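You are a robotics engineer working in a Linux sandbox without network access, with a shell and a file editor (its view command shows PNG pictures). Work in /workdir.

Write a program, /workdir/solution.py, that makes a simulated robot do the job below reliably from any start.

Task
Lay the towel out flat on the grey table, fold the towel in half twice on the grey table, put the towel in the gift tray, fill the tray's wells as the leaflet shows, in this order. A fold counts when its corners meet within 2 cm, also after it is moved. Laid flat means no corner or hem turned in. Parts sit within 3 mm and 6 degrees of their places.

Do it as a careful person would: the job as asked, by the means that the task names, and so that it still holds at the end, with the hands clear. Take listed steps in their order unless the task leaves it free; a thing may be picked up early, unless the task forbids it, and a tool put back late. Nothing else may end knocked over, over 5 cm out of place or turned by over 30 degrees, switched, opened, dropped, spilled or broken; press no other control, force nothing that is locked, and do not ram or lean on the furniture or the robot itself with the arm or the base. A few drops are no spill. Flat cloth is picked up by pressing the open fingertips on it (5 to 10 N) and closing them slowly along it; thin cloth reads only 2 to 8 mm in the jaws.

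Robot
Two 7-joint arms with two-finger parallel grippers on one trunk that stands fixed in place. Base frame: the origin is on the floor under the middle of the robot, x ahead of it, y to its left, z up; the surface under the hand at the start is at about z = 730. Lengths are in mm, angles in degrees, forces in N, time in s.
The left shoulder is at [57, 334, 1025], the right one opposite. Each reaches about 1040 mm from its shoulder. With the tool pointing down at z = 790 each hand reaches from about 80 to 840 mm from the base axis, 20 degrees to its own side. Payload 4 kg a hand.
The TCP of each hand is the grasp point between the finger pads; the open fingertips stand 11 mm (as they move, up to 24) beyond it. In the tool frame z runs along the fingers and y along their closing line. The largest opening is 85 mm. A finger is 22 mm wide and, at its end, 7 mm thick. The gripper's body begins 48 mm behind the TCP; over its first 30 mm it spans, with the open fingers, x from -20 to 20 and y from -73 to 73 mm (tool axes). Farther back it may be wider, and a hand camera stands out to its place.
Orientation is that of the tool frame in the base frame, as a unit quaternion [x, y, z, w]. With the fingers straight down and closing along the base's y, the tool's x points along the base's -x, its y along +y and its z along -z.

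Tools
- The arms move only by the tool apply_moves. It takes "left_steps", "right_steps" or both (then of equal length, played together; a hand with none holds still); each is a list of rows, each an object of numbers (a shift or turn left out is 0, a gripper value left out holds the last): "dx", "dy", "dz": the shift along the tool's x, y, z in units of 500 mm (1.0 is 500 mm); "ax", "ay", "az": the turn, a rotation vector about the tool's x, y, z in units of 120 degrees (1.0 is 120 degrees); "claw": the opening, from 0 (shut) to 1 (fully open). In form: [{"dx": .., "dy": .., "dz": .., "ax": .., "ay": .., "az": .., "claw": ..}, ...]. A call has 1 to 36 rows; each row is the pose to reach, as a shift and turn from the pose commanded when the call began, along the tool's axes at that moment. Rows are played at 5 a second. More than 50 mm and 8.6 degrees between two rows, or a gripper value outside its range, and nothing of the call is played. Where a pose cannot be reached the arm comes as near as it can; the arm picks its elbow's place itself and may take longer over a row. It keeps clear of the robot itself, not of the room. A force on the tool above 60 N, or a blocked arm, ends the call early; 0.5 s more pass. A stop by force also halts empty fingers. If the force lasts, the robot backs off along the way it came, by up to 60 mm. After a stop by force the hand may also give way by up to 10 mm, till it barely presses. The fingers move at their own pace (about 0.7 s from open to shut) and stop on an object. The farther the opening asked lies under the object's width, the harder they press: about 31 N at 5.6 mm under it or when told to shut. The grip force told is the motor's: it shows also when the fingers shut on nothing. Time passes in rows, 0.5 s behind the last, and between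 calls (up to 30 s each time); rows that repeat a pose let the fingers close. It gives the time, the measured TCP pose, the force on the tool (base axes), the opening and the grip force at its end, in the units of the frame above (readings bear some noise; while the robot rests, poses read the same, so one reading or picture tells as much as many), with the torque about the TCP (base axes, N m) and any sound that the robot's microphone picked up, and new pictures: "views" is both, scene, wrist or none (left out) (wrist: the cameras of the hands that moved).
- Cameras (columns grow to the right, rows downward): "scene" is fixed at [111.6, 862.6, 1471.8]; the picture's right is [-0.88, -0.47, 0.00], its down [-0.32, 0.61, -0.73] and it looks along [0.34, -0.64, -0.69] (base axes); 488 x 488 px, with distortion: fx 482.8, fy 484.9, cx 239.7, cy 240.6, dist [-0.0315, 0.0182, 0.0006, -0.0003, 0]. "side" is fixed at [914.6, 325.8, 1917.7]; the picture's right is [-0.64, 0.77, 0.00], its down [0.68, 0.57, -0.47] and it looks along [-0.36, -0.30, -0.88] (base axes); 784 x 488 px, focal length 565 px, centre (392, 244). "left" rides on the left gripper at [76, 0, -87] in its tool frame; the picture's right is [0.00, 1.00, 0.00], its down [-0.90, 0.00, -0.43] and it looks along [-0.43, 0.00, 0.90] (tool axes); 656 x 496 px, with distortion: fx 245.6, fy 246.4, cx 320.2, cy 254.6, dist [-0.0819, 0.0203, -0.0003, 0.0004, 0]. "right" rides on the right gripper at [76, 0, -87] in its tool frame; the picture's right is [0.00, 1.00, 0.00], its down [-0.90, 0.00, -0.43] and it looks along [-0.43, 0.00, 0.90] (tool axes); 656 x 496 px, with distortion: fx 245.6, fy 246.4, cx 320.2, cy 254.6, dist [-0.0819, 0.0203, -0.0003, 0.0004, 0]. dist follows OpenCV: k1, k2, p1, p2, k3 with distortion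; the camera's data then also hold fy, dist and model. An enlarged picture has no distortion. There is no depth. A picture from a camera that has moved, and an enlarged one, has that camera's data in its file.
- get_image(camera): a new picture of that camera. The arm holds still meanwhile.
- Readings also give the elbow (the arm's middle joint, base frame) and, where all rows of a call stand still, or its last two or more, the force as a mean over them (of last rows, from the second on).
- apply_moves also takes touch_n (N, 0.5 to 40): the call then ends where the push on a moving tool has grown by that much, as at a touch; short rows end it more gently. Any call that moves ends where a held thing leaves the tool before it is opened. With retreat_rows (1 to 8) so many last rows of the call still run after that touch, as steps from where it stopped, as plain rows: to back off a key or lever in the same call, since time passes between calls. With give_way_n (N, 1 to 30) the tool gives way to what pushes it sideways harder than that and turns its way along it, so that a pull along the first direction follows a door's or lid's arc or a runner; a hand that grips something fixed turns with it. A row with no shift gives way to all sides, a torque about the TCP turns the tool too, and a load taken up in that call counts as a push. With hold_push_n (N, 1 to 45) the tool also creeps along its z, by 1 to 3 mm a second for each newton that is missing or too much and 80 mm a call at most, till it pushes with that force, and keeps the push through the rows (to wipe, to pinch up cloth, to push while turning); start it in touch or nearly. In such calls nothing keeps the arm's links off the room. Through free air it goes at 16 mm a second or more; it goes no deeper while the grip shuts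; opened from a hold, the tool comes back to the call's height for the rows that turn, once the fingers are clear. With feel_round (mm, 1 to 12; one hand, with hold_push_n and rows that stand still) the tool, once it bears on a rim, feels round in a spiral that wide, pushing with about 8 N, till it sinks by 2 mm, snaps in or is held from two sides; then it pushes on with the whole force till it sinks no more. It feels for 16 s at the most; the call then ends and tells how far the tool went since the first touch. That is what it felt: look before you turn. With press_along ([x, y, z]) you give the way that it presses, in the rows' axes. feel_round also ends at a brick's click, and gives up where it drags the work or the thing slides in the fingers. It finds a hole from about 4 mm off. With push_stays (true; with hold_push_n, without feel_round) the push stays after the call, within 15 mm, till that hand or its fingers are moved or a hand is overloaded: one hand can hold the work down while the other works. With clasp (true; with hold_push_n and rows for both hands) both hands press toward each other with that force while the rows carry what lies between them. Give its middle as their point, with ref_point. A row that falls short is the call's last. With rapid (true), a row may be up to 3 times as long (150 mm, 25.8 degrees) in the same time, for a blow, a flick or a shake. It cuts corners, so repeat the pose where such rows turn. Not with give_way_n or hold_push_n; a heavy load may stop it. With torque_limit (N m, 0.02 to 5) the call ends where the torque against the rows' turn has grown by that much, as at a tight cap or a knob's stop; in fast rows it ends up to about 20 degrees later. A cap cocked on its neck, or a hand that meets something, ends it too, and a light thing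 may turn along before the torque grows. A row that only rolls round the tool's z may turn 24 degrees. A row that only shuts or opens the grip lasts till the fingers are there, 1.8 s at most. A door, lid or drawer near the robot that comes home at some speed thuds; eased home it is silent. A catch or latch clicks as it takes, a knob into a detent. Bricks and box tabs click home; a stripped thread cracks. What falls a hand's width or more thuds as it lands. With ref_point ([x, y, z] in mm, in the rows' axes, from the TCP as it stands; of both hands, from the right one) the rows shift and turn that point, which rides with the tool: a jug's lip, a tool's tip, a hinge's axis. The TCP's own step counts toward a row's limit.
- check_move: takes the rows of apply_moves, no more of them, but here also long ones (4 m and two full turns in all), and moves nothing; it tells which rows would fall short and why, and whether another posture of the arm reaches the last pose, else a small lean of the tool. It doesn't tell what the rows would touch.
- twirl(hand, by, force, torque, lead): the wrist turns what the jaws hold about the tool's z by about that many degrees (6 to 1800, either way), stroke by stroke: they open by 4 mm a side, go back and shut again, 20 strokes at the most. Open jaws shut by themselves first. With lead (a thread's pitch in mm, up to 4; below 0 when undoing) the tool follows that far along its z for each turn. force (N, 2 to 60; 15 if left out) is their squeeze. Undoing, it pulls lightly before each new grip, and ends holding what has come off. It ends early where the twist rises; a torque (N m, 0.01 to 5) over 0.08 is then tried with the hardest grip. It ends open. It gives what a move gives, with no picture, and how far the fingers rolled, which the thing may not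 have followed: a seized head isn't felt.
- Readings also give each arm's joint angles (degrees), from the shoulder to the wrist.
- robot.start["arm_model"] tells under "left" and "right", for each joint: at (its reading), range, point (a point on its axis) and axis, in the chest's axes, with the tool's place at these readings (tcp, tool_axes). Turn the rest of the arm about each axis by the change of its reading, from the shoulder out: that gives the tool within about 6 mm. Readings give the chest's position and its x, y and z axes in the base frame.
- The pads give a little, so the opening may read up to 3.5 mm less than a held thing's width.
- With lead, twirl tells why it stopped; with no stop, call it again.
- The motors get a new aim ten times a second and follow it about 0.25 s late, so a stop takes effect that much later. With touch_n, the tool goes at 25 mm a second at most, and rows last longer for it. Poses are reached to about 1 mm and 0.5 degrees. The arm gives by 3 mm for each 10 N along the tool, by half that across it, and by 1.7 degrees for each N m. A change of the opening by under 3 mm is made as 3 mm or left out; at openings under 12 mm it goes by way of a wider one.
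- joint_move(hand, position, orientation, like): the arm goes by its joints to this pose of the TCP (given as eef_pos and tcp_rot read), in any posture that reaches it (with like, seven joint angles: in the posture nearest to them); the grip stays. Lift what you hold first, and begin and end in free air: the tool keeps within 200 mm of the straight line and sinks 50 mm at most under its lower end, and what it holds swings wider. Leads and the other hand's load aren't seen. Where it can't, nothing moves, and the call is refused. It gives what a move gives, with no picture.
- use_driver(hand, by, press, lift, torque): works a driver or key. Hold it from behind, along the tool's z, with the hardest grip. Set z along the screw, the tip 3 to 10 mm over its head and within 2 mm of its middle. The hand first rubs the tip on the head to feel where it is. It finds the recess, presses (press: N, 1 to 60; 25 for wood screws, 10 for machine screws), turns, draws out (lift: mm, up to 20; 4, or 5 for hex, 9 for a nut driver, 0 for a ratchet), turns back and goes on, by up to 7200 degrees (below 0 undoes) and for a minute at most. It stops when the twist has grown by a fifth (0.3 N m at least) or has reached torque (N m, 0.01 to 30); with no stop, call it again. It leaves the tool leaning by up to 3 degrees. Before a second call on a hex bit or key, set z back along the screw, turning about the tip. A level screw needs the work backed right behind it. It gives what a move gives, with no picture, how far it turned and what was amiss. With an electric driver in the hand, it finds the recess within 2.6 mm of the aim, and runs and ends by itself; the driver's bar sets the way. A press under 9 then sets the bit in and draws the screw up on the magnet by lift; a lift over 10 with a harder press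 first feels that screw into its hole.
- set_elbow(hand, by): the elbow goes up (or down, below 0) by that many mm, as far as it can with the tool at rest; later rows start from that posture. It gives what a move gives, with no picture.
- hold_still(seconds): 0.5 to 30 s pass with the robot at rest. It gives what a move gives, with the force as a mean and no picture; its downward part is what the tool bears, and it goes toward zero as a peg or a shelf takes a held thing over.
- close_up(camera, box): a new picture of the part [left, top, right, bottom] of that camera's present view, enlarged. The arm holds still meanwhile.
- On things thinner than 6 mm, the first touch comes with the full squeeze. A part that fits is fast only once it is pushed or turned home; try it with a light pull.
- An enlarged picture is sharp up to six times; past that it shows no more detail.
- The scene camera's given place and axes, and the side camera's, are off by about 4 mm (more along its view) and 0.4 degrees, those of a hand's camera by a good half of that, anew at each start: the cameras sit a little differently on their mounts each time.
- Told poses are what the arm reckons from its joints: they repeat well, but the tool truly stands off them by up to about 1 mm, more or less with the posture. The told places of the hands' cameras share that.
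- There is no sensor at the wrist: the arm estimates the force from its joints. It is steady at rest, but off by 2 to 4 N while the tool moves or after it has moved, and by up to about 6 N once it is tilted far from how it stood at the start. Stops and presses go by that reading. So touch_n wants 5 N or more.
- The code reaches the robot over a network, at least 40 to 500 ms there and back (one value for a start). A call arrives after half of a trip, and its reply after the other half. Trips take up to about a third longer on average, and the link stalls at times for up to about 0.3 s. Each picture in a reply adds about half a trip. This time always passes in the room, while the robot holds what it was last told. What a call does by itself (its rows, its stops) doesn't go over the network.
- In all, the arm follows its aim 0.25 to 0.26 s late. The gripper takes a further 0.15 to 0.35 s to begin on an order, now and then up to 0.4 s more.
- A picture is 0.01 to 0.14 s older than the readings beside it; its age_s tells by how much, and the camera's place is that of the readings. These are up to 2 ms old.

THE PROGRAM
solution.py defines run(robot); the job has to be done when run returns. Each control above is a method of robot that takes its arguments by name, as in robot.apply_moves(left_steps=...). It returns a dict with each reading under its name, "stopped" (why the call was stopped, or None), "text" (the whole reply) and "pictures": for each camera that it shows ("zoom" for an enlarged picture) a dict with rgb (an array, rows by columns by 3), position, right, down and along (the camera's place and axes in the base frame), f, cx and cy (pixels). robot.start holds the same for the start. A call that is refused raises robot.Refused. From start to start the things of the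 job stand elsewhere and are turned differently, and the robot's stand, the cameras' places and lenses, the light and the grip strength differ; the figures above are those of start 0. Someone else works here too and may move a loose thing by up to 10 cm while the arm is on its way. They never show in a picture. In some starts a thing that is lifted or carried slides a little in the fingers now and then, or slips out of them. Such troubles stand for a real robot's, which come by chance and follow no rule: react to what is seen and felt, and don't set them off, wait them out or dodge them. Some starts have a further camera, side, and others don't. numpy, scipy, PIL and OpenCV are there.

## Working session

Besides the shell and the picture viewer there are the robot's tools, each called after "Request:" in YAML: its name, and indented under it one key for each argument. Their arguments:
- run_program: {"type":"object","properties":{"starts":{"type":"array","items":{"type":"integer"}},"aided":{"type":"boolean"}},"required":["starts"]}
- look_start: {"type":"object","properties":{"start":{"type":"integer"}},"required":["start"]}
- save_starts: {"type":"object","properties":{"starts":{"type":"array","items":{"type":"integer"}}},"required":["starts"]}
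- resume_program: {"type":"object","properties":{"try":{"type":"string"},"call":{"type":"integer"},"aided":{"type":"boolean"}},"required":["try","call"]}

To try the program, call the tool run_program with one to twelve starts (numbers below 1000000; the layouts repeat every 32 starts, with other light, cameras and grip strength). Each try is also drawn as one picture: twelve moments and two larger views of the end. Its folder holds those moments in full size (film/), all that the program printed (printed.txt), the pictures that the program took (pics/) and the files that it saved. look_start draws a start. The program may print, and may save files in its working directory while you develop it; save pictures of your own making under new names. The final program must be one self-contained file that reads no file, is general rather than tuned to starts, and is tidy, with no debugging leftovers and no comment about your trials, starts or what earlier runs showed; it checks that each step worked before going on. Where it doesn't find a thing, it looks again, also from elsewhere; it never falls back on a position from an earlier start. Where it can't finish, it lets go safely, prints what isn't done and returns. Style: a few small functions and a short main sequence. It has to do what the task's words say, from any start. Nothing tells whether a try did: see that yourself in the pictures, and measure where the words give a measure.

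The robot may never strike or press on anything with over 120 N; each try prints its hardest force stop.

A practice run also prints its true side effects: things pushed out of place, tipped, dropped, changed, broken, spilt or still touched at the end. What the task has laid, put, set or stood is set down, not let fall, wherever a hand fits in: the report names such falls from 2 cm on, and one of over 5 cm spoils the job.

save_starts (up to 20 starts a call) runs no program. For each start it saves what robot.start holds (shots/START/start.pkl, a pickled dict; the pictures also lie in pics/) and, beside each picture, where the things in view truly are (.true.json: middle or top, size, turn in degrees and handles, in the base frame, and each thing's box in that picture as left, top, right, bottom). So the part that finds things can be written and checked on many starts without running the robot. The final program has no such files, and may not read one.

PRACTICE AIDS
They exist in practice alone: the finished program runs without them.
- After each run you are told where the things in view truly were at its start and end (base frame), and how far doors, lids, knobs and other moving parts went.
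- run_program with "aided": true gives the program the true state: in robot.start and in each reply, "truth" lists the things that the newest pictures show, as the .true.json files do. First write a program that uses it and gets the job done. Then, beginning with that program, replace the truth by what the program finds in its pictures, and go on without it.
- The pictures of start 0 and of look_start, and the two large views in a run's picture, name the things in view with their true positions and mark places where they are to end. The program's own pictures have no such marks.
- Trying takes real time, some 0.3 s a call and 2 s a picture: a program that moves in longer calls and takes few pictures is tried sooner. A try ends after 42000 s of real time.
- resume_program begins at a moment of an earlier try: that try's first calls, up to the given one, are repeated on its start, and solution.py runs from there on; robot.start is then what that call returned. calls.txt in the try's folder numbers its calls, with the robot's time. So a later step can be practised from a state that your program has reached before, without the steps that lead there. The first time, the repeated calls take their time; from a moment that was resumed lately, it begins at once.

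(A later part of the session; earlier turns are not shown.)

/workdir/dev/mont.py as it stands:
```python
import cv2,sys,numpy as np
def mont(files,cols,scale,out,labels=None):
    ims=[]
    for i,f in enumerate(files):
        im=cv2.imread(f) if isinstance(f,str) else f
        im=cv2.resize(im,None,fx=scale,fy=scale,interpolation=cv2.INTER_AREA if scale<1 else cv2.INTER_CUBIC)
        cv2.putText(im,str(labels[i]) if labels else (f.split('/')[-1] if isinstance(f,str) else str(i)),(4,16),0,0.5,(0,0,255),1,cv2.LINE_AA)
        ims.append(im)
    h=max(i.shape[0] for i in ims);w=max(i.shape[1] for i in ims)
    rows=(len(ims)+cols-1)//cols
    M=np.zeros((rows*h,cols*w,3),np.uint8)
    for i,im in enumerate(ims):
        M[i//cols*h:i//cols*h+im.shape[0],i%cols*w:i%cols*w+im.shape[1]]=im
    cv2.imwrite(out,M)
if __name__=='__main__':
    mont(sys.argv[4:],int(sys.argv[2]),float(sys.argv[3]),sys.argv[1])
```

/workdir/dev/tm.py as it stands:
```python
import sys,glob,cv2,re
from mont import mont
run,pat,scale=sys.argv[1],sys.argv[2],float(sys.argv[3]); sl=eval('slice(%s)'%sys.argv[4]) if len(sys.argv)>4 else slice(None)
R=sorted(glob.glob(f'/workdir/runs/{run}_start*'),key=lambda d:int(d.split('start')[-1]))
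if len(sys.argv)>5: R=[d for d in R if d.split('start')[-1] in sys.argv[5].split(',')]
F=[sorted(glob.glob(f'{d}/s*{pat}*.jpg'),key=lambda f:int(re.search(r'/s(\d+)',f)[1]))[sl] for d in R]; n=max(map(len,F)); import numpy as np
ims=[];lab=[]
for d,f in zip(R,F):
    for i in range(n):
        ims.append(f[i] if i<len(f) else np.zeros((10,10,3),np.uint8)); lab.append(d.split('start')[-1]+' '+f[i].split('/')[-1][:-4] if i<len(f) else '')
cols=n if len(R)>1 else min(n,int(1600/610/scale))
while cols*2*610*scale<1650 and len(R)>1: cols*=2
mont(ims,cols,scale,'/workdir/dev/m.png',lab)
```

Request:
run_program:
  starts: [1,2,4,12,17,19]
  aided: true

```text
start 1: the program crashed; ended at 264 s after 116 calls; force stops 0; side effects: none; picture: runs/018_start1/film.png
truly, at the start (base frame, mm): towel middle [557.0, -58.0, 751.0], its own corners [[573.0, 53.0, 731.0], [525.0, -92.0, 731.0], [456.0, -161.0, 741.0], [654.0, -21.0, 731.0]], 20% lying open; grey table top [615.0, -45.0, 730.0], turned -90.0 degrees; gift tray top [475.0, -349.0, 735.0], turned -90.0 degrees; cedar block middle [347.0, 434.0, 752.0], turned 171.0 degrees; cedar block middle [622.0, 221.0, 752.0], turned 43.0 degrees; soap bar middle [709.0, 178.0, 752.0], turned -76.0 degrees; teal mending spool middle [532.0, 305.0, 753.0], turned -134.0 degrees; yellow mending spool middle [347.0, 288.0, 753.0], turned -57.0 degrees; cream mending spool middle [633.0, 308.0, 753.0], turned 132.0 degrees; gift tray middle [475.0, -375.0, 745.0], turned -90.0 degrees; gift tray leaflet middle [774.0, -142.0, 863.0], turned -79.0 degrees
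truly, at the end (base frame, mm): towel middle [486.0, -3.0, 738.0], its own corners [[568.0, 85.0, 736.0], [551.0, 49.0, 732.0], [547.0, 84.0, 731.0], [565.0, 97.0, 731.0]], 25% lying open; grey table top [615.0, -45.0, 730.0], turned -90.0 degrees; gift tray top [475.0, -349.0, 735.0], turned -90.0 degrees; cedar block middle [347.0, 434.0, 752.0], turned 171.0 degrees; cedar block middle [738.0, 264.0, 752.0], turned 48.0 degrees; soap bar middle [709.0, 178.0, 752.0], turned -76.0 degrees; teal mending spool middle [530.0, 332.0, 753.0], turned -128.0 degrees; yellow mending spool middle [347.0, 355.0, 753.0], turned -44.0 degrees; cream mending spool middle [632.0, 354.0, 753.0], turned 137.0 degrees; gift tray middle [475.0, -375.0, 745.0], turned -90.0 degrees; stretcher middle [530.0, -632.0, 747.0], turned 0.0 degrees; hand wheel middle [350.0, -660.0, 761.0], turned 90.0 degrees; gift tray leaflet middle [774.0, -142.0, 863.0], turned -79.0 degrees; loom beam middle [524.0, -690.0, 743.0], turned -90.0 degrees
Traceback (most recent call last):
  File "solution.py", line 849, in run
    try: _run(D.robot)
         ~~~~^^^^^^^^^
  File "solution.py", line 772, in run
    c=site.in_tray(BED); Towel(hands.look('right',c-180,c+180,330),c-180,c+180,TABLE+12)
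                         ~~~~~^^^^^^^^^^^^^^^^^^^^^^^^^^^^^^^^^^^^^^^^^^^^^^^^^^^^^^^^^^
  File "solution.py", line 825, in _tinit
    name=keep('towel',cam=cam,args=a); _ti(s,cam,*a,**k); s.name=name
                                       ~~~^^^^^^^^^^^^^^
  File "solution.py", line 384, in __init__
    raise Failed("the towel was not found")
<run_path>.Failed: the towel was not found

start 2: the program crashed; ended at 231 s after 112 calls; force stops 0; side effects: none; picture: runs/018_start2/film.png
truly, at the start (base frame, mm): towel middle [548.0, 311.0, 758.0], its own corners [[507.0, 412.0, 740.0], [512.0, 295.0, 731.0], [506.0, 214.0, 732.0], [636.0, 366.0, 735.0]], 18% lying open; grey table top [665.0, 205.0, 730.0], turned -90.0 degrees; gift tray top [525.0, -99.0, 735.0], turned -90.0 degrees; cedar block middle [736.0, 401.0, 752.0], turned -174.0 degrees; cedar block middle [609.0, 543.0, 752.0], turned 125.0 degrees; soap bar middle [431.0, 669.0, 752.0], turned -126.0 degrees; teal mending spool middle [667.0, 510.0, 753.0], turned 28.0 degrees; yellow mending spool middle [651.0, 598.0, 753.0], turned 160.0 degrees; cream mending spool middle [449.0, 567.0, 753.0], turned 78.0 degrees; gift tray middle [525.0, -125.0, 745.0], turned -90.0 degrees
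truly, at the end (base frame, mm): towel middle [540.0, 244.0, 739.0], its own corners [[586.0, 379.0, 732.0], [575.0, 259.0, 731.0], [633.0, 235.0, 745.0], [596.0, 364.0, 731.0]], 30% lying open; grey table top [665.0, 205.0, 730.0], turned -90.0 degrees; gift tray top [525.0, -99.0, 735.0], turned -90.0 degrees; cedar block middle [671.0, 667.0, 752.0], turned -152.0 degrees; cedar block middle [581.0, 637.0, 752.0], turned 133.0 degrees; soap bar middle [431.0, 669.0, 752.0], turned -126.0 degrees; teal mending spool middle [386.0, 607.0, 753.0], turned 51.0 degrees; yellow mending spool middle [651.0, 598.0, 753.0], turned 160.0 degrees; cream mending spool middle [491.0, 607.0, 753.0], turned 80.0 degrees; gift tray leaflet middle [852.0, 65.0, 863.0], turned -91.0 degrees; gift tray middle [525.0, -125.0, 745.0], turned -90.0 degrees
Traceback (most recent call last):
  File "solution.py", line 849, in run
    try: _run(D.robot)
         ~~~~^^^^^^^^^
  File "solution.py", line 772, in run
    c=site.in_tray(BED); Towel(hands.look('right',c-180,c+180,330),c-180,c+180,TABLE+12)
                         ~~~~~^^^^^^^^^^^^^^^^^^^^^^^^^^^^^^^^^^^^^^^^^^^^^^^^^^^^^^^^^^
  File "solution.py", line 825, in _tinit
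    name=keep('towel',cam=cam,args=a); _ti(s,cam,*a,**k); s.name=name
                                       ~~~^^^^^^^^^^^^^^
  File "solution.py", line 384, in __init__
    raise Failed("the towel was not found")
<run_path>.Failed: the towel was not found

start 4: the program crashed; ended at 195 s after 86 calls; force stops 1, the hardest at 106 N; side effects: none; picture: runs/018_start4/film.png
truly, at the start (base frame, mm): towel middle [569.0, 74.0, 756.0], its own corners [[527.0, 192.0, 745.0], [528.0, 81.0, 736.0], [494.0, -27.0, 741.0], [644.0, 123.0, 731.0]], 19% lying open; grey table top [615.0, 5.0, 730.0], turned -90.0 degrees; gift tray top [475.0, -299.0, 735.0], turned -90.0 degrees; cedar block middle [641.0, 275.0, 752.0], turned -147.0 degrees; cedar block middle [519.0, 275.0, 752.0], turned 43.0 degrees; soap bar middle [356.0, 403.0, 752.0], turned -13.0 degrees; teal mending spool middle [304.0, 482.0, 753.0], turned -87.0 degrees; yellow mending spool middle [521.0, 414.0, 753.0], turned -144.0 degrees; cream mending spool middle [453.0, 486.0, 753.0], turned 178.0 degrees; gift tray middle [475.0, -325.0, 745.0], turned -90.0 degrees
truly, at the end (base frame, mm): towel middle [473.0, 78.0, 736.0], its own corners [[491.0, 181.0, 731.0], [523.0, 170.0, 731.0], [529.0, 195.0, 732.0], [537.0, 173.0, 735.0]], 26% lying open; grey table top [615.0, 5.0, 730.0], turned -90.0 degrees; gift tray top [475.0, -299.0, 735.0], turned -90.0 degrees; cedar block middle [724.0, 282.0, 752.0], turned -146.0 degrees; cedar block middle [440.0, 401.0, 752.0], turned 60.0 degrees; soap bar middle [356.0, 403.0, 752.0], turned -13.0 degrees; teal mending spool middle [304.0, 482.0, 753.0], turned -87.0 degrees; yellow mending spool middle [521.0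, 414.0, 753.0], turned -144.0 degrees; cream mending spool middle [453.0, 486.0, 753.0], turned 178.0 degrees; gift tray middle [475.0, -325.0, 745.0], turned -90.0 degrees; gift tray leaflet middle [809.0, -231.0, 863.0], turned -90.0 degrees
Traceback (most recent call last):
  File "solution.py", line 849, in run
    try: _run(D.robot)
         ~~~~^^^^^^^^^
  File "solution.py", line 772, in run
    c=site.in_tray(BED); Towel(hands.look('right',c-180,c+180,330),c-180,c+180,TABLE+12)
                         ~~~~~^^^^^^^^^^^^^^^^^^^^^^^^^^^^^^^^^^^^^^^^^^^^^^^^^^^^^^^^^^
  File "solution.py", line 825, in _tinit
    name=keep('towel',cam=cam,args=a); _ti(s,cam,*a,**k); s.name=name
                                       ~~~^^^^^^^^^^^^^^
  File "solution.py", line 384, in __init__
    raise Failed("the towel was not found")
<run_path>.Failed: the towel was not found

start 12: the program ran to its end; ended at 219 s after 100 calls; force stops 0; side effects: none; picture: runs/018_start12/film.png
truly, at the start (base frame, mm): towel middle [399.0, -152.0, 751.0], its own corners [[354.0, -34.0, 731.0], [392.0, -148.0, 733.0], [337.0, -254.0, 736.0], [493.0, -93.0, 731.0]], 23% lying open; grey table top [515.0, -145.0, 730.0], turned -90.0 degrees; gift tray top [375.0, -449.0, 735.0], turned -90.0 degrees; cedar block middle [535.0, 218.0, 752.0], turned -171.0 degrees; cedar block middle [334.0, 240.0, 752.0], turned 19.0 degrees; soap bar middle [699.0, 83.0, 752.0], turned 82.0 degrees; teal mending spool middle [238.0, 108.0, 753.0], turned 129.0 degrees; yellow mending spool middle [597.0, 104.0, 753.0], turned 122.0 degrees; cream mending spool middle [407.0, 266.0, 753.0], turned -132.0 degrees; gift tray middle [375.0, -475.0, 745.0], turned -90.0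 degrees; gift tray leaflet middle [684.0, -277.0, 863.0], turned -99.0 degrees
truly, at the end (base frame, mm): towel middle [325.0, -93.0, 732.0], its own corners [[185.0, 118.0, 731.0], [175.0, -296.0, 731.0], [433.0, -304.0, 731.0], [464.0, 87.0, 745.0]], 93% lying open; grey table top [515.0, -145.0, 730.0], turned -90.0 degrees; gift tray top [375.0, -449.0, 735.0], turned -90.0 degrees; cedar block middle [571.0, 261.0, 752.0], turned -165.0 degrees; cedar block middle [334.0, 240.0, 752.0], turned 19.0 degrees; soap bar middle [699.0, 83.0, 752.0], turned 82.0 degrees; teal mending spool middle [490.0, 289.0, 753.0], turned 175.0 degrees; yellow mending spool middle [656.0, 170.0, 753.0], turned 122.0 degrees; cream mending spool middle [407.0, 266.0, 753.0], turned -132.0 degrees

start 17: the program ran to its end; ended at 244 s after 108 calls; force stops 0; side effects: none; picture: runs/018_start17/film.png
truly, at the start (base frame, mm): towel middle [421.0, -228.0, 754.0], its own corners [[349.0, -118.0, 741.0], [432.0, -259.0, 731.0], [356.0, -314.0, 736.0], [504.0, -179.0, 731.0]], 22% lying open; grey table top [565.0, -295.0, 730.0], turned -90.0 degrees; gift tray top [425.0, -599.0, 735.0], turned -90.0 degrees; cedar block middle [419.0, 82.0, 752.0], turned -85.0 degrees; cedar block middle [448.0, -58.0, 752.0], turned -79.0 degrees; soap bar middle [592.0, 45.0, 752.0], turned 70.0 degrees; teal mending spool middle [289.0, 107.0, 753.0], turned -164.0 degrees; yellow mending spool middle [480.0, 19.0, 753.0], turned 154.0 degrees; cream mending spool middle [301.0, -147.0, 753.0], turned -139.0 degrees; gift tray leaflet middle [733.0, -495.0, 863.0], turned -91.0 degrees; gift tray middle [425.0, -625.0, 745.0], turned -90.0 degrees
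truly, at the end (base frame, mm): towel middle [396.0, -232.0, 732.0], its own corners [[492.0, -26.0, 731.0], [496.0, -427.0, 731.0], [279.0, -437.0, 731.0], [285.0, -26.0, 731.0]], 81% lying open; grey table top [565.0, -295.0, 730.0], turned -90.0 degrees; gift tray top [425.0, -599.0, 735.0], turned -90.0 degrees; cedar block middle [438.0, 159.0, 752.0], turned -74.0 degrees; cedar block middle [590.0, 131.0, 752.0], turned -55.0 degrees; soap bar middle [678.0, 41.0, 752.0], turned 74.0 degrees; teal mending spool middle [289.0, 107.0, 753.0], turned -164.0 degrees; yellow mending spool middle [499.0, 117.0, 753.0], turned 165.0 degrees; cream mending spool middle [365.0, 146.0, 753.0], turned -107.0 degrees

start 19: the program ran to its end; ended at 195 s after 86 calls; force stops 0; side effects: none; picture: runs/018_start19/film.png
truly, at the start (base frame, mm): towel middle [655.0, 48.0, 754.0], its own corners [[632.0, 175.0, 731.0], [611.0, 33.0, 731.0], [566.0, -81.0, 736.0], [753.0, 91.0, 749.0]], 21% lying open; grey table top [715.0, 55.0, 730.0], turned -90.0 degrees; gift tray top [575.0, -249.0, 735.0], turned -90.0 degrees; cedar block middle [525.0, 372.0, 752.0], turned -154.0 degrees; cedar block middle [676.0, 504.0, 752.0], turned -70.0 degrees; soap bar middle [816.0, 382.0, 752.0], turned -81.0 degrees; teal mending spool middle [703.0, 414.0, 753.0], turned 175.0 degrees; yellow mending spool middle [493.0, 306.0, 753.0], turned -145.0 degrees; cream mending spool middle [536.0, 515.0, 753.0], turned -84.0 degrees; gift tray middle [575.0, -275.0, 745.0], turned -90.0 degrees; gift tray leaflet middle [883.0, -95.0, 863.0], turned -77.0 degrees
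truly, at the end (base frame, mm): towel middle [681.0, 71.0, 737.0], its own corners [[710.0, 317.0, 731.0], [571.0, 19.0, 740.0], [681.0, -137.0, 782.0], [544.0, 142.0, 741.0]], 45% lying open; grey table top [715.0, 55.0, 730.0], turned -90.0 degrees; gift tray top [575.0, -249.0, 735.0], turned -90.0 degrees; cedar block middle [600.0, 456.0, 752.0], turned -146.0 degrees; cedar block middle [676.0, 504.0, 752.0], turned -70.0 degrees; soap bar middle [816.0, 382.0, 752.0], turned -81.0 degrees; teal mending spool middle [735.0, 456.0, 753.0], turned 179.0 degrees; yellow mending spool middle [465.0, 456.0, 753.0], turned -125.0 degrees; cream mending spool middle [536.0, 515.0, 753.0], turned -84.0 degrees; gift tray middle [575.0, -275.0, 745.0], turned -90.0 degrees; hand wheel middle [450.0, -560.0, 761.0], turned 90.0 degrees; stretcher middle [630.0, -532.0, 747.0], turned 0.0 degrees; thumb nut middle [450.0, -630.0, 736.0], turned -90.0 degrees
```

```bash
cd /workdir/dev; rm -f m.png; python3 tm.py 018 towel .36; grep -h "SHORT\|GAPS {'\|END" ../runs/018*/log.txt | cut -c1-420 | head -50
```

```text
   82   GAPS {'03': 109, '12': 98, '13': 147}
  115   GAPS {'13': 146}
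  148   GAPS {'12': 147}
  212   GAPS {'03': 6, '12': 30}
  246   GAPS {'01': 40, '02': 21, '03': 13, '12': 35, '13': 50, '23': 22}
  250   SHORT right [473.3, -84.2, 796.0, -186.8, 0.0, 0.0] [467.2, -103.8, 867.3, -186.4, -0.1, -0.2] clock: 250.1 left_eef_pos: [452.6, 21.6, 1072.4] left_tcp_rot: [1.0, 0.0, -0.002, -0.004] left_contact_force: [-0.2, 0.2, 0.4] left_moment: [-0.17, -0.01, -0.04] left_width: 84.8 left_gripper_force: 0.1 left_joint angles: [23.1, 29.0, -27.2, 66.4, 12.9, 87.8, -47.8] left_elbow: [247.1, 257.0, 1393.9] right_eef_pos: 
  254   SHORT right [473.3, -84.2, 756.0, -186.8, 0.0, 0.0] [470.7, -93.6, 820.3, -186.4, -0.2, -0.2] clock: 253.9 left_eef_pos: [452.7, 21.5, 1072.2] left_tcp_rot: [1.0, 0.0, -0.002, -0.004] left_contact_force: [0.0, 0.5, 0.6] left_moment: [-0.21, 0.02, -0.06] left_width: 84.8 left_gripper_force: 0.0 left_joint angles: [23.1, 29.0, -27.2, 66.4, 12.9, 87.8, -47.8] left_elbow: [247.9, 256.9, 1394.1] right_eef_pos: [47
  263 END real 580
   74   GAPS {'01': 120, '12': 119, '13': 115}
  181   SHORT left [221.0, 60.9, 769.5, 270.0, 0.0, 0.0] [248.5, 61.4, 755.0, 269.9, -0.0, -0.2] right [221.0, -232.8, 769.5, -270.0, 0.0, -6.0] [257.4, -231.2, 755.7, -270.2, -0.7, -5.8] clock: 181.4 left_eef_pos: [248.5, 61.4, 755.0] left_tcp_rot: [0.708, 0.707, -0.001, 0.001] left_contact_force: [1.5, -1.3, 3.6] left_moment: [0.21, 0.04, 0.23] left_width: 30.4 left_gripper_force: 0.0 left_joint angles: [60.0, 35.4
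  218 END real 449
   94   GAPS {'12': 93, '13': 107}
  123   GAPS {'13': 145}
  161   SHORT left [269.0, -70.8, 769.5, 270.0, 0.0, 0.0] [269.7, -67.3, 754.8, 270.2, -0.0, 0.3] right [269.0, -389.2, 769.5, -270.0, 0.0, 0.0] [282.8, -392.0, 754.8, -269.7, 0.0, -0.3] clock: 161.2 left_eef_pos: [269.7, -67.3, 754.8] left_tcp_rot: [0.706, 0.708, 0.002, -0.002] left_contact_force: [-1.1, -0.1, -0.5] left_moment: [0.28, -0.16, 0.16] left_width: 30.1 left_gripper_force: 0.1 left_joint angles: [80.7, 4
  239   SHORT left [269.0, -62.1, 769.5, 270.0, 0.0, 0.0] [271.9, -59.1, 755.2, 270.2, 0.2, 0.3] right [269.0, -397.9, 769.5, -270.0, 0.0, 0.0] [278.0, -401.1, 755.2, -269.8, -0.6, -0.2] clock: 239.2 left_eef_pos: [271.9, -59.1, 755.2] left_tcp_rot: [0.706, 0.708, 0.003, -0.001] left_contact_force: [0.3, -0.7, -0.2] left_moment: [0.56, -0.04, 0.26] left_width: 29.4 left_gripper_force: 0.1 left_joint angles: [80.7, 45
  243 END real 463
   61   GAPS {'01': 143, '03': 148, '12': 122}
   93   GAPS {'03': 47}
  124   GAPS {'13': 132}
  139   SHORT left [577.0, 268.0, 853.0, 296.4, 0.0, 0.0] [578.2, 270.3, 852.4, 296.2, -0.0, 0.4] right [730.0, -40.0, 853.0, -243.6, 0.0, 0.0] [728.9, -43.8, 830.6, -244.1, 0.4, -0.2] clock: 138.7 left_eef_pos: [578.2, 270.3, 852.4] left_tcp_rot: [0.528, 0.849, 0.003, -0.002] left_contact_force: [-0.6, -0.6, -1.3] left_moment: [0.01, 0.08, 0.02] left_width: 3.2 left_gripper_force: 5.5 left_joint angles: [9.7, 39.7, 
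  162   GAPS {'13': 136}
  194   GAPS {'13': 125}
  194 END real 473
   73   GAPS {'01': 117, '03': 137, '12': 81, '13': 142}
  104   GAPS {'03': 134, '12': 147}
  198   GAPS {'01': 37, '23': 20}
  221   GAPS {'01': 120, '03': 18, '12': 64, '13': 107, '23': 134}
  224   SHORT right [475.0, 251.0, 796.0, -90.0, 0.0, 0.0] [463.9, 208.3, 874.5, -99.8, 2.0, 2.8] clock: 224.3 left_eef_pos: [506.3, 273.4, 1073.1] left_tcp_rot: [1.0, 0.001, 0.003, 0.001] left_contact_force: [-0.4, 0.0, 0.6] left_moment: [0.16, 0.01, -0.1] left_width: 85.3 left_gripper_force: 0.1 left_joint angles: [-17.3, 23.0, -37.5, 77.5, 13.8, 83.7, -19.5] left_elbow: [212.3, 384.1, 1414.1] right_eef_pos: [463.9
  225   SHORT right [475.0, 251.0, 756.0, -90.0, 0.0, 0.0] [464.7, 209.1, 872.8, -99.9, 1.9, 2.9] clock: 225.1 left_eef_pos: [506.4, 273.2, 1073.0] left_tcp_rot: [1.0, 0.001, 0.003, 0.002] left_contact_force: [-0.5, 0.1, 0.5] left_moment: [0.15, 0.0, -0.1] left_width: 85.3 left_gripper_force: 0.0 left_joint angles: [-17.3, 23.1, -37.5, 77.4, 13.8, 83.8, -19.5] left_elbow: [212.0, 383.8, 1413.1] right_eef_pos: [464.7,
  229   SHORT right [464.7, 209.1, 942.8, -99.9, 1.9, 2.9] [464.5, 209.0, 873.7, -99.9, 1.9, 2.9] clock: 229.4 left_eef_pos: [506.4, 273.2, 1073.1] left_tcp_rot: [1.0, 0.001, 0.003, 0.001] left_contact_force: [-0.4, 0.0, 0.5] left_moment: [0.16, 0.01, -0.1] left_width: 85.3 left_gripper_force: 0.0 left_joint angles: [-17.3, 23.1, -37.5, 77.4, 13.8, 83.8, -19.5] left_elbow: [212.0, 383.8, 1413.1] right_eef_pos: [464.5
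  231 END real 504
   44   GAPS {'01': 111, '03': 136, '12': 113, '13': 123}
  156   GAPS {'01': 25, '23': 32}
  183   GAPS {'01': 33, '02': 40, '03': 46, '12': 25, '13': 14, '23': 23}
  187   SHORT right [419.1, 76.4, 796.0, -85.8, 0.0, 0.0] [409.7, -29.7, 893.9, -110.1, -0.3, -0.2] clock: 186.6 left_eef_pos: [452.5, 67.0, 1072.6] left_tcp_rot: [1.0, 0.002, -0.001, -0.003] left_contact_force: [0.0, 0.0, -1.0] left_moment: [-0.05, 0.08, 0.16] left_width: 85.1 left_gripper_force: 0.0 left_joint angles: [48.8, 23.1, 23.8, 73.8, -8.8, 85.2, -26.2] left_elbow: [175.0, 208.0, 1411.1] right_eef_pos: [409
  187   SHORT right [419.1, 76.4, 756.0, -85.8, 0.0, 0.0] [409.6, -30.4, 894.1, -110.2, -0.3, -0.0] clock: 187.4 left_eef_pos: [452.5, 67.0, 1072.6] left_tcp_rot: [1.0, 0.002, -0.001, -0.003] left_contact_force: [0.1, -0.1, -1.0] left_moment: [-0.03, 0.07, 0.13] left_width: 85.1 left_gripper_force: 0.1 left_joint angles: [48.8, 23.1, 23.8, 73.8, -8.8, 85.2, -26.2] left_elbow: [175.0, 208.0, 1411.1] right_eef_pos: [40
  193   SHORT right [409.6, -30.4, 964.1, -110.2, -0.3, -0.0] [403.5, -38.5, 941.8, -110.3, -5.5, -6.4] clock: 192.6 left_eef_pos: [461.7, 71.1, 1097.6] left_tcp_rot: [0.999, 0.021, -0.004, 0.039] left_contact_force: [10.3, 9.0, 35.2] left_moment: [-2.37, 0.66, 0.85] left_width: 86.0 left_gripper_force: 0.6 left_joint angles: [45.1, 21.8, 24.0, 71.3, -13.0, 87.3, -24.7] left_elbow: [176.0, 222.0, 1415.0] right_eef_po
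  195 END real 480
```

View /workdir/dev/m.png

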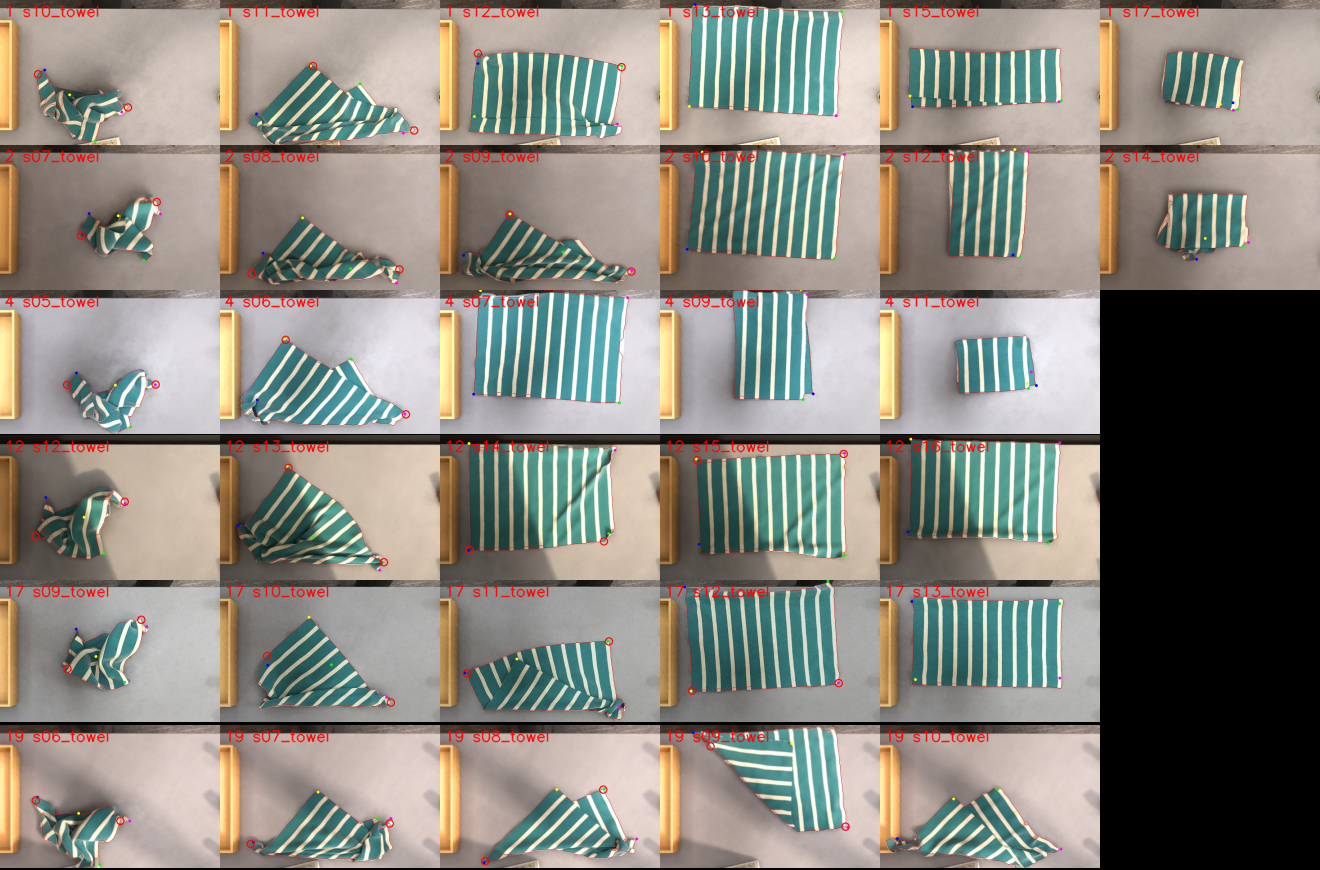

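```bash
cd /workdir/dev; rm -f m.png; python3 mont.py m.png 4 .62 ../runs/018_start1/s1[3457]*.jpg ../runs/018_start4/s{07,08,09,11}*.jpg ../runs/018_start1/s16*.jpg ../runs/018_start4/s10*.jpg ../runs/018_start12/s1[46]*.jpg; sed -n '/s13_towel/,/s17_towel/p' ../runs/018_start1/log.txt | cut -c1-200;  sed -n '/s07_towel/,/s11_towel/p' ../runs/018_start4/log.txt | cut -c1-200; grep -h stretch ../runs/018*/log.txt | cut -c1-20 | tr '\n' ' '
```

```text
  185   TRUE s13_towel call 88 [[583, 204, 731], [557, -204, 731], [274, -188, 716], [294, 219, 731]] 1.0 743.0
  185   box [428.4, 7.9] [291.0, 420.1] -3.1 area 0.982
  185   GAPS {}
  198 pinch l [438.9, 203.6, 266.9, 0.0, 0.0] w 2.9 F 6.4 r [417.9, -187.9, -273.1, 0.0, 0.0] w 2.9 F 6.5
  201   TRUE hang [[617, 212, 770], [604, -200, 786], [615, -196, 755], [616, 218, 769]] 0.1 915.0
  212   TRUE s15_towel call 99 [[544, 212, 733], [528, -202, 731], [558, -195, 731], [542, 218, 733]] 0.5 745.0
  212   box [477.9, 6.1] [164.8, 428.1] -0.1 area 0.532
  212   GAPS {'03': 6, '12': 30}
  227 pinch l [546.3, 6.0, 179.9, 0.0, 0.0] w 3.6 F 6.3 r [409.5, 6.3, -0.1, 0.0, 0.0] w 2.3 F 6.8
  232   TRUE hang [[558, 200, 795], [546, 149, 796], [545, 150, 778], [548, 195, 777]] 0.1 991.0
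  246   TRUE s17_towel call 109 [[568, 85, 736], [551, 49, 732], [547, 84, 731], [565, 97, 731]] 0.2 759.0
  125   TRUE s07_towel call 57 [[285, 282, 738], [265, -127, 720], [553, -146, 731], [577, 259, 731]] 1.0 739.0
  125   box [414.2, 67.8] [308.2, 416.4] -3.6 area 0.977
  125   GAPS {}
  139 pinch l [554.1, 58.9, 176.4, 0.0, 0.0] w 3.1 F 6.6 r [274.4, 76.6, -3.6, 0.0, 0.0] w 2.5 F 1.8
  143   TRUE hang [[279, 222, 772], [277, 209, 775], [552, 197, 759], [568, 221, 787]] 0.1 978.0
  156   TRUE s09_towel call 68 [[276, 169, 737], [262, 152, 724], [552, 186, 732], [568, 158, 731]] 0.5 745.0
  156   box [416.2, 73.0] [306.6, 217.2] 0.6 area 0.517
  156   GAPS {'01': 25, '23': 32}
  168 pinch l [415.1, 167.6, 270.6, 0.0, 0.0] w 3.6 F 6.2 r [417.2, -21.5, -269.4, 0.0, 0.0] w 6.4 F 2.1
  172   TRUE hang [[590, 179, 792], [594, 168, 768], [610, 187, 794], [633, 169, 790]] 0.1 929.0
  183   TRUE s11_towel call 79 [[491, 181, 731], [523, 170, 731], [529, 195, 732], [537, 173, 735]] 0.3 757.0
  102 stretch 375.4    136 stretch 367.8    166 stretch 400.2     91 stretch 327.1    122 stretch 369.4    163 stretch 363.7    202 stretch 387.3    112 stretch 300.6    143 stretch 388.4    184 stretch 373.3    222 stretch 405.8     81 stretch 333.4    112 stretch 424.0    144 stretch 364.9    181 stretch 431.2     93 stretch 311.6    121 stretch 434.6    148 stretch 370.5     76 stretch 414.6    106 stretch 376.4  
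```

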